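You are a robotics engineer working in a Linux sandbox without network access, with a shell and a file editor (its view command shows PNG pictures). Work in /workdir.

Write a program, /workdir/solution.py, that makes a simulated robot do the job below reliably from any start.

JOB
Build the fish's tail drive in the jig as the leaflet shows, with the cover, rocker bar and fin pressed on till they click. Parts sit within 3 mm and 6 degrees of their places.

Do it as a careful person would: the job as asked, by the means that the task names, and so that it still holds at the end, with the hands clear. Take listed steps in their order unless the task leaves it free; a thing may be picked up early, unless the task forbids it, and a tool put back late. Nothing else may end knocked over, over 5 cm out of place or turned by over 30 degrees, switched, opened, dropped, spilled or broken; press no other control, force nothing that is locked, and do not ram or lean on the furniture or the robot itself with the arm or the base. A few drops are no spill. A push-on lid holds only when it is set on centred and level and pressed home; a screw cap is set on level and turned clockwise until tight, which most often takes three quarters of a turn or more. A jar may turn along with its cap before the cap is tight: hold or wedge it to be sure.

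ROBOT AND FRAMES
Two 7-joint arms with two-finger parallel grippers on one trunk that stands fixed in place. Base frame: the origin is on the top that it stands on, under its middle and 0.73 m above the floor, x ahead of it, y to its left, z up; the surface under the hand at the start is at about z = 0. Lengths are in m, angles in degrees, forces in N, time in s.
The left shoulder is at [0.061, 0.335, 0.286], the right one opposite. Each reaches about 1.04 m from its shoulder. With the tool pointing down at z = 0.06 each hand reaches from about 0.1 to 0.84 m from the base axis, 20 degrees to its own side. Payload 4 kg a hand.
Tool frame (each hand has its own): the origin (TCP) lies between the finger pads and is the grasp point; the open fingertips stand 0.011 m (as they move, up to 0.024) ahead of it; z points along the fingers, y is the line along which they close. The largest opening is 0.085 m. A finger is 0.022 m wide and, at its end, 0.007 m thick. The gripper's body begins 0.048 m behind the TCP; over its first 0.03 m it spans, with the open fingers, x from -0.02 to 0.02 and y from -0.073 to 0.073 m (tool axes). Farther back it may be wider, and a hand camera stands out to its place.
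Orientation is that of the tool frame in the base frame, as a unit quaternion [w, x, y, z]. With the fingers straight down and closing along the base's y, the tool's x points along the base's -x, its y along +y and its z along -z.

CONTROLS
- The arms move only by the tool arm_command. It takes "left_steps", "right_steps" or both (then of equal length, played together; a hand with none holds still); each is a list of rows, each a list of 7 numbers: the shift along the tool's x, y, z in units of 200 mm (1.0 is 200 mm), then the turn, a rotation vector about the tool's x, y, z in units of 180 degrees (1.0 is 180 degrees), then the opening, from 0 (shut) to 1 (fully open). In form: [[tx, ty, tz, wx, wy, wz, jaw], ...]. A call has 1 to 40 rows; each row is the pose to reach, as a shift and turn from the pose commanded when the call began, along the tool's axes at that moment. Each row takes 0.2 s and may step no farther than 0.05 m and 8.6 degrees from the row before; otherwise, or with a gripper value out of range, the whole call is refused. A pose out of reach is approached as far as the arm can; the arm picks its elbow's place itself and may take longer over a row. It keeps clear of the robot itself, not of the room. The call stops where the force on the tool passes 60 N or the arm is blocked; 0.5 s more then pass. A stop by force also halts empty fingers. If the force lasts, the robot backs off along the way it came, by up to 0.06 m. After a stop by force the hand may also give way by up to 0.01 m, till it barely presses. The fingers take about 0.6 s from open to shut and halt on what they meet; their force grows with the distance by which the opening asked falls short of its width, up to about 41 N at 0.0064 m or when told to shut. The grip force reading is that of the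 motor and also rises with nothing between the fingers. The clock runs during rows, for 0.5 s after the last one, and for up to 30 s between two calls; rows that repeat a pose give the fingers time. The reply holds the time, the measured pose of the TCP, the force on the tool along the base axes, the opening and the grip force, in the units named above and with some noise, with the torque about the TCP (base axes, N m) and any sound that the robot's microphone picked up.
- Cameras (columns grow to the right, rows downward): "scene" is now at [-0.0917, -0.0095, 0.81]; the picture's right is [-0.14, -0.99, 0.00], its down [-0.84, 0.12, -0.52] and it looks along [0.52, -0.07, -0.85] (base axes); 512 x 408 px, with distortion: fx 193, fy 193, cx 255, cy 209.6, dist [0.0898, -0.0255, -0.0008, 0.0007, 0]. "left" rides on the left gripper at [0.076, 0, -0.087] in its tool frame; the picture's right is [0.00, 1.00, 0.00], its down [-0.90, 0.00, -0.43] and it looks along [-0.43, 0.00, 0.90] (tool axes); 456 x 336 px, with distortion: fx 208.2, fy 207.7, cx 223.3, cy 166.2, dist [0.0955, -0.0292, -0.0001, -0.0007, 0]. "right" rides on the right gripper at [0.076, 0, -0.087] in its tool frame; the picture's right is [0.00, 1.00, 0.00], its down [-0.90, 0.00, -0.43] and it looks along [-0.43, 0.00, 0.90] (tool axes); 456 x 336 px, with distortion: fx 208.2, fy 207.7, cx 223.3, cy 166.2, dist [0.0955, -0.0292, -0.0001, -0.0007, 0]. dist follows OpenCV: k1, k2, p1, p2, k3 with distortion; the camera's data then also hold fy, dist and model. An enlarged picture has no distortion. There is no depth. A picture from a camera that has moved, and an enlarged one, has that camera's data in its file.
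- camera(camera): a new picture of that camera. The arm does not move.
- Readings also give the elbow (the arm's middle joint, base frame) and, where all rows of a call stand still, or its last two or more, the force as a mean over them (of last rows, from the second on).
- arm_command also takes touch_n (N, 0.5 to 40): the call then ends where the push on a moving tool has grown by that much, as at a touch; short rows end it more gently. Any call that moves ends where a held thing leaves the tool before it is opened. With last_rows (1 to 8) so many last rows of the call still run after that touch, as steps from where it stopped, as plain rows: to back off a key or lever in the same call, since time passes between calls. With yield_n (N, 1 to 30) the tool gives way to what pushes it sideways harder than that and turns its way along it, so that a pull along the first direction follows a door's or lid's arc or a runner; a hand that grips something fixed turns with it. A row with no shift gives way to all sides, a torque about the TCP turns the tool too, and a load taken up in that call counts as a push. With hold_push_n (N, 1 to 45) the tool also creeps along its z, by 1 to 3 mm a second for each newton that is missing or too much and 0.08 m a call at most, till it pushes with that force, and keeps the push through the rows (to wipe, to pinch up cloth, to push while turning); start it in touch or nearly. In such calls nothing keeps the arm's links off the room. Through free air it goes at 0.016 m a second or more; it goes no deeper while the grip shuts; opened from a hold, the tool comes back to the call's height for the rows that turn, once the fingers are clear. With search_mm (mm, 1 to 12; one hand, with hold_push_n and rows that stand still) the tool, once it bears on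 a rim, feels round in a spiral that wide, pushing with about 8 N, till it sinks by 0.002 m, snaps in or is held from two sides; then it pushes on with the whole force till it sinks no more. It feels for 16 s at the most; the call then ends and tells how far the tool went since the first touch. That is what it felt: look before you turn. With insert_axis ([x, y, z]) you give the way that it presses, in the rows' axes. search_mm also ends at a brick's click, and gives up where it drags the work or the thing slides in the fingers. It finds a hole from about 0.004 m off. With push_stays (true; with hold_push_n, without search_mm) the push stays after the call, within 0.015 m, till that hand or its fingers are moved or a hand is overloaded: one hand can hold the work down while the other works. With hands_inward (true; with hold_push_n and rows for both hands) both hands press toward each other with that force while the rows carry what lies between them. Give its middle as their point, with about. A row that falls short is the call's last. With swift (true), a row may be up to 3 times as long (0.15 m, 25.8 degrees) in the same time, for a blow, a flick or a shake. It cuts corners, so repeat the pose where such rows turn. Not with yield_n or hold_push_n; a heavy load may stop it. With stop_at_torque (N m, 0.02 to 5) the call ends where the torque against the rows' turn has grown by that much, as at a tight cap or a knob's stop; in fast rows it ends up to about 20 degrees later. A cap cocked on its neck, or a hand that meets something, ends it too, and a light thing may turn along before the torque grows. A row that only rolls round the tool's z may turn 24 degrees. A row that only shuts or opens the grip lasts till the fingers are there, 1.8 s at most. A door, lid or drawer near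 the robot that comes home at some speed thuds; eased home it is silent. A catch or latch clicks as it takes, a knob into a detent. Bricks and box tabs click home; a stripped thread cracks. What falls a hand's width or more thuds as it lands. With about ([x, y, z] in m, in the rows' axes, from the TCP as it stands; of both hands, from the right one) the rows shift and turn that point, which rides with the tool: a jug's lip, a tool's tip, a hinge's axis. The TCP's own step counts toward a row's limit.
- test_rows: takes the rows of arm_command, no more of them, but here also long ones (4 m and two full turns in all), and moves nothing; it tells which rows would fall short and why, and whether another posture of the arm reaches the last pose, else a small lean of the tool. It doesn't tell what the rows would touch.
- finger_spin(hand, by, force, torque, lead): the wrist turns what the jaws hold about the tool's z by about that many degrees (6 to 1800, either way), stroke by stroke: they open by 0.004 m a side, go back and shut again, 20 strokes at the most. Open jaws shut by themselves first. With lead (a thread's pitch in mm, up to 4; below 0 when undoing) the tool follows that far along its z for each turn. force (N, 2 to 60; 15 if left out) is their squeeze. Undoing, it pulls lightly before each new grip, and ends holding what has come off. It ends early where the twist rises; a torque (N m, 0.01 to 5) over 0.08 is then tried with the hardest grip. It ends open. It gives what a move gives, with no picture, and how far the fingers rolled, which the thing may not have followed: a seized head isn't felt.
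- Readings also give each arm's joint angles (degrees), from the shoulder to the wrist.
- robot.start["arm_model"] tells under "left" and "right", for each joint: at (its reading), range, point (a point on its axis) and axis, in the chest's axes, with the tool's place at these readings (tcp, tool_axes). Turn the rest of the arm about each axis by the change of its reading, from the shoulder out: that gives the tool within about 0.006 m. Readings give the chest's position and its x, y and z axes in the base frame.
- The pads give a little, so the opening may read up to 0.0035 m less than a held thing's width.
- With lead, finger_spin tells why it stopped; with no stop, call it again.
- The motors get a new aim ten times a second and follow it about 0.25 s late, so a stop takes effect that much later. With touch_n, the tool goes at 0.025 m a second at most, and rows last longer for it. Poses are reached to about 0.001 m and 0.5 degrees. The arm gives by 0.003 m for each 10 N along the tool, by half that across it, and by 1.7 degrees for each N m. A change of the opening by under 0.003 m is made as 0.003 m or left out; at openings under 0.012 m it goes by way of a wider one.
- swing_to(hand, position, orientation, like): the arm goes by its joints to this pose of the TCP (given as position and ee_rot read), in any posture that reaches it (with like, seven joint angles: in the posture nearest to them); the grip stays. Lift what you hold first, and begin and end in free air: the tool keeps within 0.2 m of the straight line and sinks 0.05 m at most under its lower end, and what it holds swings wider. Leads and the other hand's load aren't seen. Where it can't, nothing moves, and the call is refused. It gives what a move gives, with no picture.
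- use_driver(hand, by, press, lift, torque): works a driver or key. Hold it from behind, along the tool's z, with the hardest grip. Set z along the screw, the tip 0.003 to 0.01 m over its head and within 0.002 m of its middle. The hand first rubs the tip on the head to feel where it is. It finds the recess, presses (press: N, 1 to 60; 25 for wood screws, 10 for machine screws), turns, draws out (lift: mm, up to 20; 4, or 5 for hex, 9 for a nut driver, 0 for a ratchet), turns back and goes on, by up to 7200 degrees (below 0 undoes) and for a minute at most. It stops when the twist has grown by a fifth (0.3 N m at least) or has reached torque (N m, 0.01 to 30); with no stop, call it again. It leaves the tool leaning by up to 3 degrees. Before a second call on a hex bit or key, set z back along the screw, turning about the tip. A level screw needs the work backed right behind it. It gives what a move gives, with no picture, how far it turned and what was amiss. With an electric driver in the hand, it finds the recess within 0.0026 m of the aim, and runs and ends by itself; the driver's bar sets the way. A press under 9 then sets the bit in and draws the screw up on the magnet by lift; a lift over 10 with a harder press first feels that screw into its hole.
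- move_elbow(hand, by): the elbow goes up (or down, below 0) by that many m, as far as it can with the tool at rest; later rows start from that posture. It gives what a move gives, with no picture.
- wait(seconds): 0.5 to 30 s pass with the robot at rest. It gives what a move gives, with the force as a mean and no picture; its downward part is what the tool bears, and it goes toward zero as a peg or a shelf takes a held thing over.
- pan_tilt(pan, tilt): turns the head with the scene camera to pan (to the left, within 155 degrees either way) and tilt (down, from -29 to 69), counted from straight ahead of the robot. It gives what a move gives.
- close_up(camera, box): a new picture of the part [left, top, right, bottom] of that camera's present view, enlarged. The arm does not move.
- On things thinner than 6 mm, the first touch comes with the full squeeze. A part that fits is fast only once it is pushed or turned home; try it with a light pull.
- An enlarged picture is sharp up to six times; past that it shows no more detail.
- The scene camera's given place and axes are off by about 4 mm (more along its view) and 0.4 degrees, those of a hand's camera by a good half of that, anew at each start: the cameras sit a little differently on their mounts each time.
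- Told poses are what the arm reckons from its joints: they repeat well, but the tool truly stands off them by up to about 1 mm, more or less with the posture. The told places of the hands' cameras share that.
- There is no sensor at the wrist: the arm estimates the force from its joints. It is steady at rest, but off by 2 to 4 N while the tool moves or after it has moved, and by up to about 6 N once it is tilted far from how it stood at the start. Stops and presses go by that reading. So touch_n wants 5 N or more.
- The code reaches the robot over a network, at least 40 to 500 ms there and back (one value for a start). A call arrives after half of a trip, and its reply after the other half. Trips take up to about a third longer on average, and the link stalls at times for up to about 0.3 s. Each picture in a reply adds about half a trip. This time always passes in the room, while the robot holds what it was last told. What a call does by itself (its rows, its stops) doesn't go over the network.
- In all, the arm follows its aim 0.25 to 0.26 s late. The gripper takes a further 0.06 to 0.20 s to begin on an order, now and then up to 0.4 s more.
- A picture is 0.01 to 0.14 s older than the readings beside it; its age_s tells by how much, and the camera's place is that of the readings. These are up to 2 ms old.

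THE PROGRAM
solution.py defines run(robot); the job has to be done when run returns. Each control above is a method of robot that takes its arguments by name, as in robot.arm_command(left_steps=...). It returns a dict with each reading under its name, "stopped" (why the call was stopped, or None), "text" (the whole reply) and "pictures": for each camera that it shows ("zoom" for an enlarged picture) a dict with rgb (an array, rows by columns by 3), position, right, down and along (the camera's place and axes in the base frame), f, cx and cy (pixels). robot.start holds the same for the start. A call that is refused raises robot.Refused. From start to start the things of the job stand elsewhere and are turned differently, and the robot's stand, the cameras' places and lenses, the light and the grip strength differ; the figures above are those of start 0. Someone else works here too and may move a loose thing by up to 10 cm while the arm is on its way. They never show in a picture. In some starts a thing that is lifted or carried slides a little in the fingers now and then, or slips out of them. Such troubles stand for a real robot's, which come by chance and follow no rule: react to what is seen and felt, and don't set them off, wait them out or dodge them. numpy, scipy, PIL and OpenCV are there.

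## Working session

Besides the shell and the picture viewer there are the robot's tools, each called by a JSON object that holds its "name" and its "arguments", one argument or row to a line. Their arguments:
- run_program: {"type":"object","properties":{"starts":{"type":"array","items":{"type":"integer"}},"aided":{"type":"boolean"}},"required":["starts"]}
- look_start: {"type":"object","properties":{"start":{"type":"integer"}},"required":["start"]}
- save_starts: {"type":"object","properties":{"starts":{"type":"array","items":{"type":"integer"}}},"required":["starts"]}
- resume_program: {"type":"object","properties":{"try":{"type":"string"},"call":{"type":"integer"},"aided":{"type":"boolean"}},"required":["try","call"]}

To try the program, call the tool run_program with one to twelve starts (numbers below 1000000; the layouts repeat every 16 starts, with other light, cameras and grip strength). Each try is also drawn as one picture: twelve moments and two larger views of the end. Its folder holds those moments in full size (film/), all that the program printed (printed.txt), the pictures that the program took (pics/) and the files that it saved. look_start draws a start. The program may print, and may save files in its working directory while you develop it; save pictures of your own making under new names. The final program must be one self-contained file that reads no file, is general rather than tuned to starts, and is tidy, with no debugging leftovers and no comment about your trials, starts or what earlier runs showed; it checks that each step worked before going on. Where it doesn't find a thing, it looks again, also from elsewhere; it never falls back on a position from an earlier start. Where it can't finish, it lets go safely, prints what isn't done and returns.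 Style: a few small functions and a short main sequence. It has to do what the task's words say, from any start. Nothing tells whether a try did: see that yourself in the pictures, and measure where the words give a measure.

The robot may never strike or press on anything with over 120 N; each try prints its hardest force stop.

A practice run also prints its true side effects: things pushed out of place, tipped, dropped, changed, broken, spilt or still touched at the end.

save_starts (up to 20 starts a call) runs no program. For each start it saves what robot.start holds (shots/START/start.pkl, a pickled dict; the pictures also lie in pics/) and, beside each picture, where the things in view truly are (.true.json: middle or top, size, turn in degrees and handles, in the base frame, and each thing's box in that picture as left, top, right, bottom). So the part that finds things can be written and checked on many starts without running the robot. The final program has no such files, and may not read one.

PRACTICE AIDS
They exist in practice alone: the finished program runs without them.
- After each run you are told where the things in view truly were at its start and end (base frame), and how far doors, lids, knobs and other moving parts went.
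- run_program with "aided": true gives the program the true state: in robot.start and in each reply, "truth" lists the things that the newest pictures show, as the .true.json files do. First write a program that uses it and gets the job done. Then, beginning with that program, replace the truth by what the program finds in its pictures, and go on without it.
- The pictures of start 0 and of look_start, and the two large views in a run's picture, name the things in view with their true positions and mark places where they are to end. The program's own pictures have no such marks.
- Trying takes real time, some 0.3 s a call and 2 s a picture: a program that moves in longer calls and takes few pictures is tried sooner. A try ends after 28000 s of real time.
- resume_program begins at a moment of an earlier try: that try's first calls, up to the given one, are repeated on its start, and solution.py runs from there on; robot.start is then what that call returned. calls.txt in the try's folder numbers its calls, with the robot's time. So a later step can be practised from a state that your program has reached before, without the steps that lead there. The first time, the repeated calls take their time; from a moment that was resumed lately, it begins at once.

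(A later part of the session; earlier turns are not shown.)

View /workdir/v/a.jpg

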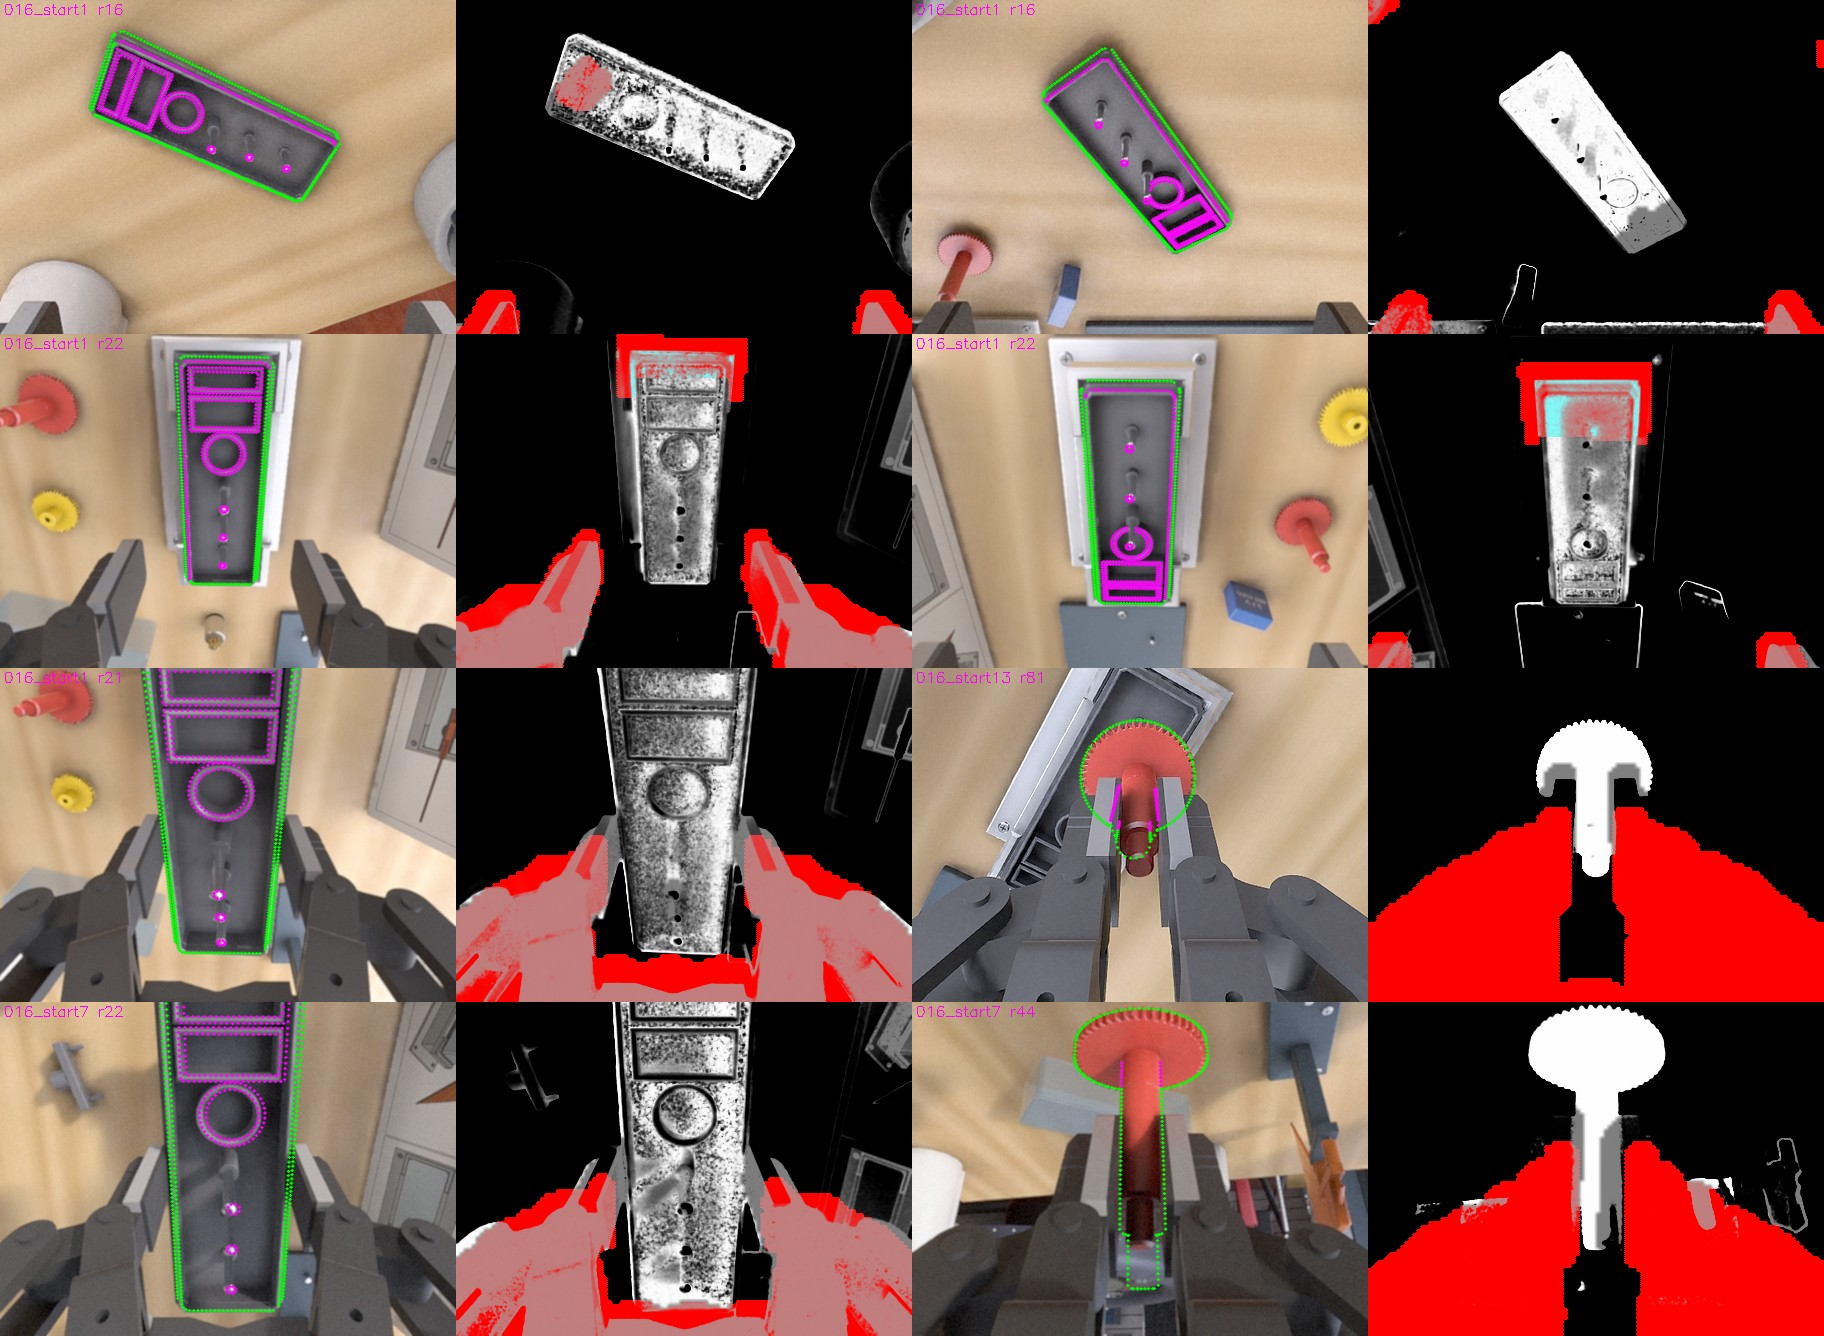

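```bash
cd /workdir && cat src/a_geometry.py src/b_shapes.py
```

```text
"""Builds the fish's tail drive in the jig, in the order of the leaflet.

Things are found by fitting their known shapes to the pictures. Poses are 4 x 4 matrices in
metres; shapes are written down in millimetres, upright as they stand in the finished drive.
"""
import collections
import contextlib
import functools
import itertools

import cv2
import numpy as np
from scipy import signal
from scipy.spatial import ConvexHull, cKDTree, distance
from scipy.spatial.transform import Rotation

MM = 0.001
X, Y, Z = np.eye(3)
inverse = np.linalg.inv


# ---------------------------------------------------------------- geometry

def unit(vectors):
    return vectors / (np.linalg.norm(vectors, axis=-1, keepdims=True) + 1e-12)


def dot(first, second):
    return np.sum(first * second, axis=-1)


def make_pose(rotation, position):
    pose = np.eye(4)
    pose[:3, :3], pose[:3, 3] = rotation, position
    return pose


def shift(vector):
    return make_pose(np.eye(3), vector)


def spin(vector, about=np.zeros(3)):
    """The turn by a rotation vector, in radians, about a point."""
    rotation = cv2.Rodrigues(np.asarray(vector, float))[0]
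    return make_pose(rotation, about - rotation @ about)


def turn(axis, degrees, about=np.zeros(3)):
    return spin(axis * np.radians(degrees), about)


def apply(pose, points):
    return points @ np.swapaxes(pose[..., :3, :3], -1, -2) + (pose[:3, 3] if pose.ndim == 2 else pose[:, None, :3, 3])


def rotation_vector(pose):
    return Rotation.from_matrix(pose[..., :3, :3]).as_rotvec()


def angle_between(first, second):
    return np.degrees(np.arctan2(np.linalg.norm(np.cross(first, second), axis=-1), dot(first, second)))


def align(source, target):
    """The shortest turn that takes one direction into another."""
    return spin(unit(np.cross(source, target)) * np.radians(angle_between(source, target)))


def rectangle(length, width, x=0.0, y=0.0, corner=0.0):
    a, b, c = length / 2, width / 2, corner
    half = np.array([(a, c - b), (a, b - c), (a - c, b), (c - a, b)] if c else [(a, -b), (a, b)])
    return np.vstack([half, -half]) + (x, y)


def circle(diameter, x=0.0, y=0.0):
    count = int(np.clip(diameter * 2, 12, 40))
    angles = 2 * np.pi * np.arange(count) / count
    radius = diameter / 2 * (1 + (np.pi / count) ** 2 / 3)
    return radius * np.c_[np.cos(angles), np.sin(angles)] + (x, y)


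def along_outline(outline, step):
    """Evenly spaced points round an outline, and the side that each lies on."""
    sides = np.roll(outline, -1, axis=0) - outline
    lengths = np.linalg.norm(sides, axis=1)
    ends = np.cumsum(lengths)
    count = max(int(ends[-1] / step), 8)
    places = (np.arange(count) + 0.5) * ends[-1] / count
    side = np.searchsorted(ends, places)
    return outline[side] + sides[side] * (1 - (ends[side] - places) / lengths[side])[:, None], side


class Prism:
    """A convex, counter-clockwise outline between two heights.

    shows: "contour" (its outline against what lies behind), "top" (the rim of its upper face),
    "bright" or "dark" (that rim, with the inner side brighter or darker), or None.
    """

    def __init__(self, outline, low, high, shows="contour", bevel=0.3, teeth=0.0, solid=True, place=np.eye(4)):
        self.outline, self.low, self.high = np.array(outline, float) * MM, low * MM, high * MM
        self.shows, self.bevel, self.teeth, self.solid, self.place = shows, bevel * MM, teeth * MM, solid, place
        sides = unit(np.roll(self.outline, -1, axis=0) - self.outline)
        self.normals = np.c_[sides[:, 1], -sides[:, 0], np.zeros(len(sides))]
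        offsets = np.r_[dot(self.normals[:, :2], self.outline), self.high, -self.low]
        self.planes = np.c_[np.vstack([self.normals, Z, -Z]), -offsets] @ inverse(place)

    def edges(self, step):
        """Rows of: point, the two normals that meet there, bevel, tooth depth, mark, shade."""
        rim, side = along_outline(self.outline, step)
        groups = [(np.c_[rim, np.full(len(rim), self.high)], self.normals[side], Z)]
        if self.shows == "contour":
            groups.append((np.c_[rim, np.full(len(rim), self.low)], self.normals[side], -Z))
            for height in np.arange(self.low + step / 2, self.high, step):
                groups.append((np.c_[self.outline, np.full(len(self.outline), height)],
                               self.normals, np.roll(self.normals, 1, axis=0)))
        traits = [self.bevel, self.teeth, self.shows != "contour", {"bright": 1, "dark": -1}.get(self.shows, 0)]
        rotation = self.place[:3, :3]
        return np.vstack([np.c_[apply(self.place, points), first @ rotation.T,
                                np.broadcast_to(second, first.shape) @ rotation.T, np.tile(traits, (len(points), 1))]
                          for points, first, second in groups])

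    def surface(self, step):
        rim = np.vstack([along_outline(self.outline, step)[0], self.outline[:8]])
        heights = np.linspace(self.low, self.high, int((self.high - self.low) / step) + 2)
        axes = [np.arange(a + step / 2, b, step) for a, b in zip(self.outline.min(0), self.outline.max(0))]
        face = np.stack(np.meshgrid(*axes), -1).reshape(-1, 2)
        face = face[(face @ self.normals[:, :2].T < dot(self.normals[:, :2], self.outline)).all(1)]
        layers = [(rim, height) for height in heights] + [(face, self.low), (face, self.high)]
        return apply(self.place, np.vstack([np.c_[points, np.full(len(points), z)] for points, z in layers]))


def evenly(rows, count):
    return rows[np.linspace(0, len(rows) - 1, count).astype(int)]


def sphere(count):
    heights, angles = 1 - (2 * np.arange(count) + 1) / count, np.arange(count) * np.pi * (3 - 5 ** 0.5)
    return np.c_[np.sqrt(1 - heights ** 2)[:, None] * np.c_[np.cos(angles), np.sin(angles)], heights]


class Shape:
    """A rigid thing made of prisms, with points on its edges and on its surface.

    rests: the turns that take it from upright to each way it can lie on a table.
    fold: how many turns about its upright axis leave it the same.
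    twins: turns about its middle that leave it looking nearly the same.
    strokes: (from, to, busy) along its surface: busy is 1 across print or teeth and -1 where it is plain.
    """
    SIDES = sphere(300)

    def __init__(self, name, colour, prisms, step=1.2, rests=(), fold=1, twins=(), strokes=()):
        self.name, self.colour, self.rests = name, colour, np.array([np.eye(4), *rests])
        self.turns = np.array([turn(Z, 360 * count / fold) for count in range(fold)])
        solids = [prism for prism in prisms if prism.solid]
        self.planes = np.vstack([prism.planes for prism in solids])
        self.firsts = np.cumsum([0] + [len(prism.planes) for prism in solids[:-1]])
        self.cloud = np.vstack([prism.surface(1.4 * step * MM) for prism in solids])
        self.hull = self.cloud[ConvexHull(self.cloud).vertices]
        edges = np.vstack([prism.edges(step * MM) for prism in prisms if prism.shows])
        filled = [self.contains(edges[:, :3] + 0.3 * MM * (a * edges[:, 3:6] + b * edges[:, 6:9])) for a, b in ((1, 1), (1, -1), (-1, 1))]
        self.edges = edges[(edges[:, 11] > 0) | filled[0] | ~(filled[1] | filled[2])]  # without the seams between flush prisms
        self.middle = (self.cloud.min(0) + self.cloud.max(0)) / 2
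        self.radius = np.linalg.norm(self.cloud - self.middle, axis=1).max()
        self.girth = np.sqrt(np.sort(np.ptp(self.cloud, axis=0))[:2].prod())
        self.twins = [shift(self.middle) @ twin @ shift(-self.middle) for twin in twins]
        self.strokes = [(apply(turned, np.linspace(start, end, 16) * MM), busy) for start, end, busy in strokes for turned in self.turns]

    def contains(self, points):
        return (np.maximum.reduceat(points @ self.planes[:, :3].T + self.planes[:, 3], self.firsts, axis=1) < 0).any(1)

    def bottom(self, poses):
        return (poses[..., 2, :3] @ self.hull.T).min(-1) + poses[..., 2, 3]

    @functools.cache
    def sketch(self, side):
        """Seen from one of the SIDES: 48 contour points and 32 inner ones, as rows like those of the contour."""
        towards = self.SIDES[side]
        eye = self.middle + max(0.3, 4 * self.radius) * towards
        spiral = sphere(1200)[:600]
        disc = self.middle + self.radius * apply(align(Z, towards), unit(spiral * (1, 1, 0)) * np.sqrt(1 - spiral[:, 2:]))
        hits = self.first_hit(eye, disc)
        inner = np.vstack([(eye + (disc - eye) * np.minimum(hits, 9)[:, None])[hits < 9], self.middle])
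        contour = self.contour(eye)
        rows = [evenly(contour, 48) if len(contour) else np.zeros((48, 12)), np.pad(evenly(inner, 32), ((0, 0), (0, 9)))]
        return np.vstack(rows).astype(np.float32)

    def first_hit(self, eye, points):
        """How far along the rays from the eye (0) to the points (1) the shape is met; else infinity."""
        slopes = ((points - eye) @ self.planes[:, :3].T + 1e-12).astype(np.float32)
        crossing = -(self.planes[:, :3] @ eye + self.planes[:, 3]).astype(np.float32) / slopes
        enter = np.maximum.reduceat(np.where(slopes < 0, crossing, -np.inf), self.firsts, axis=1)
        leave = np.minimum.reduceat(np.where(slopes > 0, crossing, np.inf), self.firsts, axis=1)
        return np.where((enter < leave) & (leave > 0), enter, np.inf).min(1)

    def contour(self, eye):
        """The edges seen from the eye, as rows of: point, outward, tangent, tooth depth, shade, outermost."""
        rays = unit(self.edges[:, :3] - eye)
        first, second = dot(rays, self.edges[:, 3:6]), dot(rays, self.edges[:, 6:9])
        shown = np.where(self.edges[:, 11] > 0, second < -0.15, first * second < 0)
        edges, rays = self.edges[shown], rays[shown]
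        points, first, second, bevel, mark = edges[:, :3], edges[:, 3:6], edges[:, 6:9], edges[:, 9:10], edges[:, 11:12]
        tangents = unit(np.cross(first, second))
        outward = unit(np.cross(tangents, rays))
        outward *= np.sign(dot(outward, first + second * (1 - mark)))[:, None]
        hit = self.first_hit(eye, points + 0.15 * MM * np.where(mark > 0, second, outward))
        outermost = np.isinf(self.first_hit(eye, points + 1.5 * MM * outward))
        rounding = bevel * (outward - (first + second) / (1 + dot(first, second))[:, None])
        rows = np.c_[points + rounding * (1 - mark), outward, tangents, edges[:, 10], edges[:, 12], outermost]
        return rows[(hit > 1) & (np.abs(dot(tangents, rays)) < 0.97)]


# ---------------------------------------------------------------- what the things look like

SIGNS = (1, -1)
CORNERS = list(itertools.product(SIGNS, SIGNS))
UPENDED = turn(X, 90)

# Colours are log(red / green) and log(green / blue), counted from grey, with the range of their strength.
HUES = {"wood": (0.17, 0.28, 0.65, 1.4), "sunlit wood": (0.03, 0.24, 0.65, 1.4), "grey": (-0.02, -0.02, -1.5, 1), "slate": (-0.17, -0.14, 0.8, 1.3),
        "red": (0.87, 0.08, 0.4, 2), "yellow": (0.17, 0.88, 0.65, 2), "orange": (0.55, 0.62, 0.75, 2),
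        "green": (-0.57, 0.28, 0.4, 2), "blue": (-0.33, -0.45, 0.65, 2.5), "dull blue": (-0.06, -0.25, 0.65, 1.6)}
Colour = collections.namedtuple("Colour", "hues darkest brightest busy", defaults=(-9, 9, False))  # busy: printed or mirroring
PALE = Colour(("grey", "slate"), -0.6)


def walls(length, width, thickness, low, high, x=0.0, y=0.0, shows=None):
    return [Prism(outline, low, high, shows) for side in SIGNS
            for outline in (rectangle(length, thickness, x, y + side * (width - thickness) / 2),
                            rectangle(thickness, width, x + side * (length - thickness) / 2, y))]


def pocket(outer, inner, low, high):
    return [Prism(outer, low, high, "bright"), Prism(inner, low, high, "dark", solid=False)]


def double_gear(name, colour, diameter, tilts):
    return Shape(name, colour, [Prism(circle(12), 0, 11, teeth=1.6, bevel=0), Prism(circle(diameter), 11, 16, teeth=1.6, bevel=0),
                                Prism(circle(12), 16, 28), Prism(circle(4.2), 27, 28, "dark", solid=False)],
                 rests=[turn(X, tilt) for tilt in (*tilts, 180)], fold=24, twins=[turn(X, 180)],
                 strokes=[((x, -2, z), (x, 2, z), busy) for x, z, busy in ((4.7, 0, 1), (6.1, 3, 1), (4.2, 28, -1), (6.1, 25, -1))])


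def block(name, colour, thickness, height, bevel, strokes):
    return Shape(name, colour, [Prism(rectangle(thickness, 34), 0, height, bevel=bevel)],
                 rests=[turn(Y, 90), turn(X, 90), turn(X, 180)], fold=2, twins=[turn(X, angle) for angle in (90, 180, 270)],
                 strokes=[((thickness / 2, -half, z), (thickness / 2, half, z), busy) for half, z, busy in strokes])


JIG = Shape("jig", PALE, [
    Prism(rectangle(169.4, 99.5), 0, 6), Prism(rectangle(120, 46), 6, 44, None), Prism(rectangle(163.3, 66), 44, 50, "top"),
    *[Prism(circle(8, 74 * a, 40 * b), 6, 7, "dark") for a, b in CORNERS],
    *[Prism(rectangle(5, 66, 79.2 * a), 50, 55.5, "top") for a in SIGNS],
    *[Prism(rectangle(32, 5, 60.8 * a, 30.5 * b), 50, 55.5, "top") for a, b in CORNERS]], 2.5)
PLATE = Shape("plate", Colour(("slate",), brightest=0.2), [
    Prism(rectangle(210, 110), 0, 8, bevel=1), *walls(19, 39, 2, 8, 15, 0, 28), *walls(13, 39, 2, 8, 15, -60, 28),
    *[Prism(circle(4, x, -28), 8, 22, None) for x in (-62, 0, 62)]], 3)
STAND = Shape("fin stand", Colour(("slate", "grey"), brightest=0), [
    Prism(rectangle(135, 50, -27.3), 0, 6.5, bevel=1), Prism(rectangle(26.5, 13), 6.5, 85.3), Prism(rectangle(57.3, 13.2), 85.3, 92.7),
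    Prism(circle(6, -70), 6.5, 20, None)], 2.5)
LEAFLET = Shape("leaflet", Colour(("grey",), busy=True), [
    Prism([(-96, 0), (-93, 0), (55, 264), (52, 265)], -211, 211, place=turn(Z, 90) @ UPENDED), Prism(rectangle(422, 187, 0, 3.5), 0, 2),
    Prism([(-85, 2), (96, 2), (50, 240)], -180, 180, None, place=turn(Z, 90) @ UPENDED)], 7)

HOUSING = Shape("housing", Colour(("grey",), brightest=-0.25), [
    Prism(rectangle(150, 52, corner=3.5), 0, 8, solid=False), Prism(rectangle(145, 46, corner=2.5), 8, 13.6, solid=False),
    Prism(rectangle(149, 51, corner=3.5), 0, 3, None), *walls(148, 50.5, 3, 0, 7.8), *walls(143.6, 45, 1.5, 3, 13.4),
    *pocket(circle(25.5, -23.3), circle(20.4, -23.3), 3, 11.4),
    *pocket(rectangle(18.9, 38.7, -46.2), rectangle(14.7, 34.4, -46.2), 3, 12.5),
    *pocket(rectangle(12.6, 38.7, -63.6), rectangle(8.5, 34.4, -63.6), 3, 12.5),
    *[Prism(circle(3.6, x), 3, top, "bright") for x, top in ((-2.7, 43), (21.5, 32), (47.5, 25))]], 2,
    [turn(X, 129), turn(X, -129), turn(Y, 157), turn(Y, -157)], twins=[turn(Z, 180)])
RED_GEAR = Shape("red shaft gear", Colour(("red",)), [
    Prism(circle(38), 0, 5, teeth=1.6, bevel=0), Prism(circle(11), 5, 52, bevel=0.8), Prism(circle(7), 52, 64, bevel=0.8)],
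    rests=[turn(X, 105)], fold=24)
YELLOW_GEAR = double_gear("yellow gear", Colour(("yellow",)), 34, (45, 133))
WHITE_GEAR = double_gear("white gear", Colour(("grey",), -0.5), 30, (51, 127))
MOTOR = Shape("motor", Colour(("grey", "yellow"), brightest=0.5, busy=True), [
    Prism(circle(20), 0, 24, bevel=0.6), Prism(circle(11), 24, 34, teeth=1.6, bevel=0)], rests=[turn(X, 90)], fold=24, twins=[turn(X, 180)])
BATTERY = block("battery", Colour(("blue", "dull blue")), 14, 36, 1.5, [(7, 24.5, 1), (7, 23, 1), (13, 15.5, 1), (12, 11, -1), (12, 29, -1)])
RECEIVER = block("receiver", Colour(("green",)), 8, 34, 1, [(12, 28.5, 1), (12, 21.5, 1), (13, 11, -1), (13, 9.5, -1)])
COVER = Shape("cover", PALE, [
    Prism(rectangle(152, 54, corner=4), 0, 42), Prism(rectangle(152, 54, corner=4), 0, 42, "top", solid=False),
    Prism(circle(20, 47.5), 42, 44, "dark"), Prism(circle(13, 47.5), 42, 44, "bright", solid=False)], 2,
    [turn(X, 90), turn(X, -90), turn(X, 180)], twins=[turn(axis, 180) for axis in (X, Y, Z)])
ROCKER = Shape("rocker bar", Colour(("grey",), brightest=0.15), [
    Prism(circle(16), 0, 13), Prism(rectangle(58, 16), 13, 20, bevel=0.8),
    *[Prism(circle(3.6, 22 * a), 20, 33, bevel=0.8) for a in SIGNS]], rests=[turn(X, 97), turn(Y, 32)], fold=2)
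FIN = Shape("fin", Colour(("orange", "red")), [
    *[Prism(circle(9, 22 * a), 0, 16.5) for a in SIGNS], Prism(rectangle(65.6, 8, 5.3), 16.5, 22), Prism(rectangle(23, 9.4), 22, 50, bevel=1.5),
    *[Prism(outline, -1, 1, place=UPENDED) for outline in (
        [(-27.5, 21), (38, 16.5), (42, 57.5), (-27.5, 31.5)], [(38, 16.5), (51.4, -6.7), (107, 28.2), (95, 93.5), (42, 57.5)],
        [(95, 93.5), (107, 28.2), (139, 124.5)], [(51.4, -6.7), (139.5, -80.2), (107, 28.2)])]], 2, [turn(X, 88), turn(X, -88)])
LOOSE = [FIN, RED_GEAR, YELLOW_GEAR, BATTERY, RECEIVER, HOUSING, COVER, WHITE_GEAR, ROCKER, MOTOR]  # the easiest to see first
```

```bash
cd /workdir && cat src/c_vision.py src/d_search.py
```

```text
# ---------------------------------------------------------------- pictures

COARSE = 4


@functools.cache
def hue_table(hues):
    """Over a grid of colours: the chance that a colour is one of these hues and none of the others."""
    grid = np.stack(np.meshgrid(*[np.linspace(-1.28, 1.27, 256)] * 2), -1)
    chances = {}
    for name, (*hue, weakest, strongest) in HUES.items():
        nearest = np.clip(grid @ hue / np.dot(hue, hue), weakest, strongest)[..., None] * hue
        chances[name] = np.exp(-np.linalg.norm(grid - nearest, axis=-1) / 0.025)
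    return (sum(chances[name] for name in hues) / sum(chances.values())).astype(np.float32)


def sample(image, pixels, blend=cv2.INTER_LINEAR):
    return cv2.remap(image, pixels.astype(np.float32), None, blend, borderMode=cv2.BORDER_REPLICATE)


def told_pose(picture):
    axes = np.stack([picture[name] for name in ("right", "down", "along")], axis=1)
    return make_pose(Rotation.from_matrix(axes).as_matrix(), picture["position"])


class Camera:
    """A camera's lens, and what is learnt about it: how it sits on its mount, and the tone of the table in it."""

    def __init__(self, name, picture):
        self.name, self.mount, self.wood = name, np.eye(4), None
        self.f, self.centre, self.size = picture["f"], np.array([picture["cx"], picture["cy"]]), np.array(picture["rgb"].shape[1::-1])

    def box(self, direction, half_height):
        """The part of the picture round a direction; both are given as tangents from the camera's axis."""
        half = np.clip(half_height * self.f / self.size[1], 1 / 12, 1 / 2) * self.size
        middle = np.clip(self.centre + self.f * direction * (1 + 0.08 * min(dot(direction, direction), 1)), half, self.size - half)
        return np.r_[middle - half, middle + half].astype(int).tolist()

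    def table_tone(self, tones):
        tones = tones[::5, ::5].reshape(-1, 3)
        known = self.wood is not None
        wood = self.wood if known else np.array([5.05, 0.19, 0.25])
        for reach in (0.08, 0.08) if known else (0.15, 0.1, 0.07, 0.07):
            alike = tones[(np.linalg.norm(tones[:, 1:] - wood[1:], axis=1) < reach) & (tones[:, 0] > 4.3)]
            wood = np.median(np.vstack([alike, np.tile(wood, (len(tones) // 20, 1))]), axis=0)
        self.wood = self.wood if known else wood
        return wood


def stitch(wide, tiles):
    """One large picture out of a wide one and enlarged parts of it, evened out in exposure."""
    f, centre, size = 800, (840, 520), (1680, 984)

    def warp(picture, image):
        scale = f / picture["f"]
        move = np.c_[scale * np.eye(2), centre - scale * np.array([picture["cx"], picture["cy"]])]
        return cv2.warpAffine(image.astype(np.float32), move, size)

    rough = warp(wide, wide["rgb"])
    rgb = rough.copy()
    for tile in tiles:
        covered = warp(tile, np.ones(tile["rgb"].shape[:2])) > 0.999
        sharp = warp(tile, tile["rgb"])[covered]
        rgb[covered] = sharp * rough[covered].mean(0) / sharp.mean(0)
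    return dict(wide, rgb=rgb, f=f, cx=centre[0], cy=centre[1])


class View:
    """An undistorted picture. Its tones are log brightness, counted from the table's, and the two colour ratios."""

    def __init__(self, picture, camera, robot_balls):
        self.told, self.camera = told_pose(picture), camera
        self.f, self.centre = picture["f"], np.array([picture["cx"], picture["cy"]])
        blurred = cv2.GaussianBlur(picture["rgb"].astype(np.float32), (0, 0), 0.7)
        tones = np.log(blurred + 15) @ np.float32([[1 / 3, 1, 0], [1 / 3, -1, 1], [1 / 3, 0, -1]])
        self.tones = tones - np.float32(camera.table_tone(tones) - (0, *HUES["wood"][:2]))
        self.tones[..., 1:] *= np.clip((230 - blurred.min(2, keepdims=True)) / 30, 0, 1)  # burnt-out white has no colour
        self.size = np.array(tones.shape[1::-1])
        self.grid = np.stack(np.meshgrid(*[np.arange(COARSE / 2 - 0.5, length, COARSE) for length in self.size]), -1)
        self.robot_depth, self.depths, self.gates = self.ball_depth(*robot_balls), {}, {}

    @property
    def pose(self):
        return self.told @ self.camera.mount

    @property
    def eye(self):
        return self.pose[:3, 3]

    def rays(self, pixels):
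        """Directions in the base frame, one unit long along the camera's axis."""
        return np.insert((pixels - self.centre) / self.f, 2, 1, axis=-1) @ self.pose[:3, :3].T

    def project(self, points):
        """Pixels and depths."""
        pose = self.pose.astype(points.dtype)
        local = (points - pose[:3, 3]) @ pose[:3, :3]
        depths = np.maximum(local[..., 2:], 1e-3)
        return local[..., :2] / depths * self.f + self.centre.astype(points.dtype), depths[..., 0]

    def pixel_size(self, point):
        return self.project(point)[1] / self.f

    def ball_depth(self, centres, radii):
        depth = np.full(self.grid.shape[:2], 9, np.float32)
        rays, towards = self.rays(self.grid), centres - self.eye
        lengths = np.linalg.norm(rays, axis=-1)
        directions = (rays / lengths[..., None]).astype(np.float32)
        for centre, radius in zip(towards, radii):
            tangent = dot(centre, centre) - radius ** 2
            if tangent > 0.015 ** 2:
                along = directions @ centre.astype(np.float32)
                met = along > np.sqrt(tangent)
                depth[met] = np.minimum(depth[met], (along[met] - np.sqrt(np.abs(along[met] ** 2 - tangent))) / lengths[met])
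        return depth

    def depth(self, shape, pose):
        key = shape, pose.tobytes()
        if key not in self.depths:
            rays, back = self.rays(self.grid), inverse(pose)
            near = np.linalg.norm(np.cross(unit(rays), apply(pose, shape.middle) - self.eye), axis=-1) < shape.radius
            self.depths[key] = np.full(near.shape, 9, np.float32)
            self.depths[key][near] = np.clip(shape.first_hit(apply(back, self.eye), apply(back, self.eye + rays[near])), 0, 9)
        return self.depths[key]

    def gate(self, colour):
        """How well each pixel matches a colour, from 0 to 1."""
        if colour not in self.gates:
            light = self.tones[..., 0]
            lit = np.clip(np.minimum(light - colour.darkest, colour.brightest - light) / 0.4 + 0.5, 0, 1)
            self.gates[colour] = sample(hue_table(colour.hues), self.tones[..., 1:] * 100 + 128) * lit
            if colour.busy:
                width = 1.4 * MM * self.f * max(-self.pose[2, 2], 0.3) / self.eye[2]
                spread = cv2.GaussianBlur(np.abs(light - cv2.GaussianBlur(light, (0, 0), width)), (0, 0), width)
                self.gates[colour] = np.maximum(self.gates[colour], np.clip(spread / 0.02 - 0.7, 0, 1))
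        return self.gates[colour]


class Sight:
    """A view as it bears on one shape: what the other things hide, and which pixels speak for the shape."""

    def __init__(self, view, shape, things):
        self.view, self.shape = view, shape
        self.others = {other: pose for other, pose in things.items() if other is not shape}
        layers = [(view.depth(other, pose), view.gate(other.colour)) for other, pose in self.others.items()]
        self.nearest, explained = np.full_like(view.robot_depth, 9), 0
        for depth, gate in [(view.robot_depth, 1), *layers]:
            if depth.min() < 9:
                depth = cv2.erode(depth, np.ones((3, 3)))
                self.nearest = np.minimum(self.nearest, depth)
                explained = np.maximum(explained, gate * cv2.resize(np.float32(depth < 9), tuple(view.size)))
        gate = view.gate(shape.colour)
        self.pyramid = [np.dstack([view.tones, gate * (2 - explained) - 1]).astype(np.float32)]

    def at(self, pixels, blur):
        """Tones and evidence (-1 to 1) at rows of pixels, blurred by about so many pixels."""
        level = int(np.clip(np.log2(blur) + 0.5, 0, 5))
        while level >= len(self.pyramid):
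            self.pyramid.append(cv2.pyrDown(self.pyramid[-1]))
        return sample(self.pyramid[level], pixels / 2 ** level)

    def shows(self, pixels, depths):
        nearest = sample(self.nearest, (pixels + 0.5) / COARSE - 0.5, cv2.INTER_NEAREST)
        inside = (pixels[..., 0] > 1) & (pixels[..., 1] > 1) & (pixels[..., 0] < self.view.size[0] - 2) & (pixels[..., 1] < self.view.size[1] - 2)
        return inside & (nearest > depths * (1 - 1.5 * COARSE / self.view.f) - 2 * MM)

    def likeness(self, poses, scale):
        """For many poses at once: how well colour and edges match at that scale, and how much is in sight."""
        shape, view = self.shape, self.view
        eyes = dot(np.swapaxes(poses[:, :3, :3], 1, 2), (view.eye - poses[:, :3, 3])[:, None]) - shape.middle
        sides, which = np.unique(np.argmax(eyes @ shape.SIDES.T, axis=1), return_inverse=True)
        rows, poses = np.array([shape.sketch(side) for side in sides])[which], poses.astype(np.float32)
        pixel = np.median(view.pixel_size(poses[:, :3, 3]))
        scale = float(max(scale, 1.3 * pixel))
        points, outward = apply(poses, rows[..., :3]), scale * rows[:, :48, 3:6] @ np.swapaxes(poses[:, :3, :3], 1, 2)
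        pixels, depths = view.project(points)
        seen, across = self.shows(pixels, depths), view.project(points[:, :48] + outward)[0] - pixels[:, :48]
        body, inner, outer = (self.at(places, 0.6 * scale / pixel) for places in
                              (pixels[:, 48:], pixels[:, :48] - across, pixels[:, :48] + across))
        change, shade, outermost = inner - outer, rows[:, :48, 10], rows[:, :48, 11]
        strength = np.where(shade == 0, dot(change[..., :3], change[..., :3]), np.maximum(shade * change[..., 0], 0) ** 2)
        weights = np.maximum(outermost, min(1.2 * MM / scale, 1) ** 2)  # fine inner edges are lost at a coarse scale
        edges = (seen[:, :48] * weights * (strength / (strength + 0.15 ** 2) - 0.3)).sum(1) / weights.sum(1)
        contrast = (seen[:, :48] * outermost * change[..., 3]).sum(1) / (2 * outermost.sum(1) + 1)
        return 0.25 * (seen[:, 48:] * body[..., 3]).mean(1) + 0.4 * contrast + 0.5 * edges, seen.mean(1)


# ---------------------------------------------------------------- fitting shapes to pictures

def placed_contour(shape, pose, eye):
    rows = shape.contour(apply(inverse(pose), eye))
    rows[:, :3] = apply(pose, rows[:, :3])
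    rows[:, 3:6], rows[:, 6:9] = rows[:, 3:6] @ pose[:3, :3].T, rows[:, 6:9] @ pose[:3, :3].T
    return rows


def find_edges(sight, rows, reach):
    """For each contour point: how far outward the picture's edge lies, how clear it is, and the step of the search."""
    pixel = sight.view.pixel_size(rows[:, :3].mean(0))
    step = max(reach / 8, 0.6 * pixel)
    steps = np.maximum(step, rows[:, 9] / 3.5)[:, None]
    across = np.arange(-10, 11) * steps
    lengthwise = np.linspace(-1, 1, 5) * np.maximum(2 * steps, 0.9 * MM)
    samples = (rows[:, None, None, :3] + across[:, :, None, None] * rows[:, None, None, 3:6]
               + lengthwise[:, None, :, None] * rows[:, None, None, 6:9])
    profile = sight.at(sight.view.project(samples.reshape(len(rows), -1, 3))[0], step / pixel).reshape(len(rows), 21, 5, 4).mean(2)
    change, shade, outermost = profile[:, 3:] - profile[:, :-3], rows[:, 10:11], rows[:, 11:12]
    strength = np.where(shade == 0, np.linalg.norm(change[..., :3], axis=2), np.maximum(-shade * change[..., 0], 0))
    places = np.arange(1, 17) - 8.5
    peaks = (strength[:, 1:-1] >= strength[:, :-2]) & (strength[:, 1:-1] > strength[:, 2:])
    leaving = 1 + 0.4 * outermost * (profile[:, :-5, 3] - profile[:, 5:, 3])
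    best = np.argmax(peaks * np.sqrt(strength[:, 1:-1]) * leaving * np.exp(-(places / 6) ** 2), axis=1)
    index = np.arange(len(rows))
    before, top, after = (strength[index, best + k] for k in range(3))
    offsets = places[best] + np.clip((after - before) / (4 * top - 2 * before - 2 * after + 1e-6), -1, 1)
    return offsets * steps[:, 0], peaks[index, best] * top ** 2 / (top ** 2 + 0.07 ** 2), steps[:, 0]


def edge_equations(sight, pose, reach):
    """The visible contour, its offsets from the picture's edges, the weights of those, and how well each agrees."""
    rows = placed_contour(sight.shape, pose, sight.view.eye)
    rows = rows[sight.shows(*sight.view.project(rows[None, :, :3]))[0]] if len(rows) else rows
    if len(rows) < 5:
        return rows[:0], np.zeros(0), np.zeros(0), np.zeros(0)
    offsets, clearness, steps = find_edges(sight, rows, reach)
    agreement = clearness / (1 + (offsets / (1.5 * steps)) ** 2)
    return rows, offsets, agreement / (steps + 0.1 * MM) ** 2, agreement


def fit(sights, pose, spread, reaches=(2, 2, 1, 1, 0.5, 0.5), axes=np.eye(3)):
    """Moves a shape onto the pictures' edges; returns its pose and the share of its contour that is seen there.

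    spread: how far it may be off, in mm along and in degrees about the given axes.
    """
    basis = np.kron(np.eye(2), axes)
    stiffness = basis @ np.diag(1 / (np.array(spread) * np.repeat([MM, np.pi / 180], 3)) ** 2) @ basis.T
    moved, agreements = np.zeros(6), []
    for reach in reaches:
        middle = apply(pose, sights[0].shape.middle)
        normal, pull, agreements = stiffness.copy(), -stiffness @ moved, []
        for sight in sights:
            rows, offsets, weights, agreement = edge_equations(sight, pose, reach * MM)
            slopes = np.c_[rows[:, 3:6], np.cross(rows[:, :3] - middle, rows[:, 3:6])]
            normal += slopes.T @ (slopes * weights[:, None])
            pull += slopes.T @ (offsets * weights)
            agreements.append(agreement)
        change = np.linalg.solve(normal, pull)
        moved += change
        pose = shift(change[:3]) @ spin(change[3:], middle) @ pose
    agreements = np.concatenate(agreements)
    return pose, agreements.sum() / (len(agreements) + 10)


def calibrate(camera, views, things, shapes, spread):
    """Corrects the camera's mount, together with the poses of some shapes, so that all views agree."""
    sights = [[Sight(view, shape, things) for view in views] for shape in shapes]
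    stiffness = 1 / (np.r_[(4, 4, 4, 0.4, 0.4, 0.4), np.tile(spread, len(shapes))] * np.tile(np.repeat([MM, np.pi / 180], 3), len(shapes) + 1)) ** 2
    moved = np.zeros(len(stiffness))
    for reach in (8, 6, 4, 4, 2, 2, 1, 1, 0.5, 0.5):
        normal, pull = np.diag(stiffness), -stiffness * moved
        for index, shape in enumerate(shapes):
            for sight in sights[index]:
                rows, offsets, weights, _ = edge_equations(sight, things[shape], reach * MM)
                slopes = np.zeros((len(rows), len(shapes) + 1, 2, 3))
                slopes[:, 0] = -np.stack([rows[:, 3:6], np.cross(rows[:, :3] - sight.view.eye, rows[:, 3:6])], 1) @ sight.view.pose[:3, :3]
                slopes[:, index + 1] = np.stack([rows[:, 3:6], np.cross(rows[:, :3] - things[shape][:3, 3], rows[:, 3:6])], 1)
                slopes = slopes.reshape(len(rows), len(moved))
                normal += slopes.T @ (slopes * weights[:, None])
                pull += slopes.T @ (offsets * weights)
        change = np.linalg.solve(normal, pull)
        moved += change
        camera.mount = camera.mount @ shift(change[:3]) @ spin(change[3:6])
        for shape, step in zip(shapes, change[6:].reshape(-1, 6)):
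            things[shape] = shift(step[:3]) @ spin(step[3:], things[shape][:3, 3]) @ things[shape]


# ---------------------------------------------------------------- searching

RANDOM = np.random.default_rng(0)
FLAT = (5, 5, 0.3, 0.05, 0.05, 10)
FREE = (5, 5, 5, 10, 10, 10)
PLATE_TOP, HIGHEST = 8 * MM, 0.14
Find = collections.namedtuple("Find", "pose score agreement")


def likeness(sights, poses, scale):
    scores, shares = np.sum([sight.likeness(poses, scale) for sight in sights], axis=0)
    return scores / np.maximum(shares, 0.8) * np.minimum(shares / 0.5, 1)


def spots(sight, allowed, count):
    """Where blobs of the shape's colour and size lie: points on the table or on the things behind them."""
    view = sight.view
    rays = view.rays(view.grid)
    depths = np.minimum(view.eye[2] / np.maximum(-rays[..., 2], 0.05), np.where(sight.nearest < view.robot_depth, sight.nearest, 9))
    points = view.eye + rays * depths[..., None]
    inside = allowed(points) & (view.robot_depth > depths) & (points[..., 2] < HIGHEST)
    if not inside.any():
        return []
    blur = 0.3 * sight.shape.girth * view.f / np.median(depths[inside])
    evidence = np.maximum(sight.at(view.grid, COARSE / 2)[..., 3] + 0.5, 0)
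    near, far = (cv2.GaussianBlur(evidence, (0, 0), width * blur / COARSE) for width in (1, 2.5))
    blobs = (near - 0.8 * far) * inside
    peaks = np.argwhere((blobs > 0.02) & (blobs == cv2.dilate(blobs, np.ones((int(2 * blur / COARSE) * 2 + 1,) * 2))))
    return [(points[row, column], rays[row, column]) for row, column in peaks[np.argsort(-blobs[tuple(peaks.T)])][:count]]


def turned(rotations, vectors):
    return Rotation.from_rotvec(vectors).as_matrix() @ rotations


def rested(shape, rotations, middles, floors):
    """Poses with the shape's middle over the given places and its lowest point at the given heights."""
    poses = np.tile(np.eye(4), (len(rotations), 1, 1))
    poses[:, :3, :3], poses[:, :3, 3] = rotations, middles - rotations @ shape.middle
    poses[:, 2, 3] += floors - shape.bottom(poses)
    return poses


def guesses(shape, point, ray, count, tilted):
    """Poses, resting or also tilted, in which the shape lies on the ray to a point and as low as that point or the table."""
    rotations = turned(shape.rests[RANDOM.integers(len(shape.rests), size=count), :3, :3], RANDOM.uniform(0, 2 * np.pi, (count, 1)) * Z)
    if tilted:
        rotations[::2] = turned(rotations[::2], RANDOM.normal(size=(len(rotations[::2]), 3)) * 0.5)
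    floors = point[2] * RANDOM.choice([0, 1, 1, RANDOM.random()], count)
    heights = apply(rested(shape, rotations, np.zeros(3), floors), shape.middle[None])[:, 0, 2]
    middles = point + ray * ((heights - point[2]) / ray[2])[:, None] + RANDOM.normal(size=(count, 3)) * shape.radius / 5
    return rested(shape, rotations, middles, floors)


def ranked(shape, poses, scores):
    """The best poses first, but so that those of one kind do not crowd out the others."""
    order = np.argsort(-scores)[:800]
    traits = np.c_[apply(poses[order], shape.middle[None])[:, 0] / shape.radius, poses[order, :3, 2]]
    rivals = np.tril(distance.cdist(traits, traits) < 0.5, -1).sum(1)
    return poses[order[np.argsort(0.025 * rivals - scores[order])]]


def climb(sights, poses, allowed, tilted):
    """Lets the best of the poses wander in ever smaller steps towards a better likeness."""
    def rate(poses, scale):
        return likeness(sights, poses, scale * shape.girth) - 1 + allowed(apply(poses, shape.middle[None])[:, 0])

    shape = sights[0].shape
    poses = ranked(shape, poses, rate(poses, 0.15))
    for count, step in zip((110, 80, 60, 44, 32, 24, 18, 14, 12), np.geomspace(0.17, 0.02, 9)):
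        parents = np.repeat(poses[:count], 24, axis=0)
        noise = RANDOM.normal(size=(len(parents), 6)) * RANDOM.choice([0.3, 1], (len(parents), 1)) * step
        noise[::24] = 0
        noise[:, 2:5] *= tilted * RANDOM.integers(2, size=(len(parents), 1))
        middles = apply(parents, shape.middle[None])[:, 0] + noise[:, :3] * np.sqrt(shape.girth * shape.radius)
        floors = np.maximum(shape.bottom(parents) + noise[:, 2] * shape.girth, 0)
        children = rested(shape, turned(parents[:, :3, :3], 2 * noise[:, 3:]), middles, floors)
        scores = rate(children, 0.8 * step).reshape(-1, 24)
        poses = ranked(shape, children[24 * np.arange(len(scores)) + scores.argmax(1)], scores.max(1))
    return poses


def markings(sights, pose):
    """How well the print and the teeth lie where they should, from -0.5 to 0.5."""
    shape, votes = sights[0].shape, []
    for sight, (stroke, busy) in itertools.product(sights, shape.strokes):
        pixels, depths = sight.view.project(apply(pose, stroke)[None])
        eye = apply(inverse(pose), sight.view.eye)
        if depths.max() < 0.4 * MM * sight.view.f and sight.shows(pixels, depths).all() and shape.first_hit(eye, stroke[[0, -1]] + MM * unit(eye - stroke[0])).min() > 1:
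            variance = signal.detrend(sight.at(pixels, 1)[0, :, :3], axis=0).var(0).sum()
            votes.append(busy * (variance / (variance + 0.035 ** 2) - 0.5))
    return sum(votes) / (len(votes) + 2)


def overlap(sight, pose):
    """The share of the shape's surface that lies inside other things."""
    points = apply(pose, evenly(sight.shape.cloud, 100))
    return np.any([np.zeros(100), *[other.contains(apply(inverse(place), points)) for other, place in sight.others.items()]], axis=0).mean()


def judge(sights, pose, spread, axes=np.eye(3)):
    pose, agreement = fit(sights, pose, spread, axes=axes)
    score = likeness(sights, pose[None], MM)[0] + agreement / 2 + markings(sights, pose) / 2 - overlap(sights[0], pose)
    return Find(pose, score - 0.05 * (sights[0].shape.bottom(pose) > PLATE_TOP + 2 * MM), agreement)


def levelled(shape, pose):
    """The pose, with a round shape turned about its own axis till its x axis is level."""
    return pose @ turn(Z, -np.degrees(np.arctan2(pose[2, 0], pose[2, 1]))) if len(shape.turns) > 2 else pose


def nearest_rest(shape, pose):
    """The nearest pose in which the shape lies flat, on the table or the plate if it is close to either."""
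    pose = levelled(shape, pose)
    ups = (shape.rests[:, None] @ shape.turns)[..., 2, :3].reshape(-1, 3) @ pose[:3, :3].T
    rotation, floor = (align(ups[np.argmax(ups[:, 2])], Z) @ pose)[:3, :3], shape.bottom(pose)
    floor = min((0, PLATE_TOP, floor + 4 * MM), key=lambda height: abs(height - floor))
    return rested(shape, rotation[None], apply(pose, shape.middle), floor if floor <= PLATE_TOP else floor - 4 * MM)[0]


def best_of(finds):
    return max(finds, key=lambda find: find.score, default=None)


def favoured(find):
    return find._replace(score=find.score + 0.04)


def search(shape, views, things, allowed, hints=()):
    """The pose that best matches the views, among the hints and the places allowed; None if there is none.

    With one view the shape is taken to lie flat; with more it may also lean or be raised.
    """
    sights, tilted = [Sight(view, shape, things) for view in views], len(views) > 1
    finds = [favoured(judge(sights, hint, FLAT)) for hint in hints]
    found = [spot for sight in sights for spot in spots(sight, allowed, 10 // len(views) + 1)]
    if found:
        poses = np.concatenate([guesses(shape, *spot, 6000 // len(found), tilted) for spot in found])
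        poses = [*climb(sights, poses, allowed, tilted)[:7], *hints]
        finds += [judge(sights, pose, FREE if tilted else FLAT) for pose in poses]
    if finds and tilted:
        best = best_of(finds)
        alike = [best, *[judge(sights, best.pose @ twin, FREE) for twin in shape.twins]]
        finds += alike + [favoured(judge(sights, nearest_rest(shape, find.pose), FLAT)) for find in alike]
    return best_of(finds)


def search_in_fingers(sights, tool, expected):
    """The pose of a held shape, which may have slid or pivoted between the fingers, and whether it is as expected."""
    poses = expected[None]
    for scale, count in ((7, 2000), (3.5, 60), (2, 60), (1, 60)):
        moves = RANDOM.normal(size=(len(poses) * count, 3)) * (scale * MM, 0.035 * scale, scale * MM)
        slides = np.tile(np.eye(4), (len(moves), 1, 1))
        slides[:, :3, :3], slides[:, :3, 3] = turned(np.eye(3), moves * Y), moves * (1, 0, 1)
        poses = tool @ slides @ inverse(tool) @ np.repeat(poses, count, axis=0)
        poses = poses[np.argsort(-likeness(sights, poses, 0.5 * scale * MM))[:20]]
    steady = judge(sights, expected, (0.2, 0.05, 0.1, 0.05, 0.2, 0.05), tool[:3, :3])
    slid = best_of(judge(sights, pose, (3, 0.2, 3, 0.3, 5, 0.3), tool[:3, :3]) for pose in (expected, *poses[:10:3]))
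    change = np.linalg.norm(apply(slid.pose, sights[0].shape.hull) - apply(expected, sights[0].shape.hull), axis=1).mean()
    return (slid.pose, False) if slid.score > steady.score + 0.08 and change > 2 * MM else (steady.pose, True)
```

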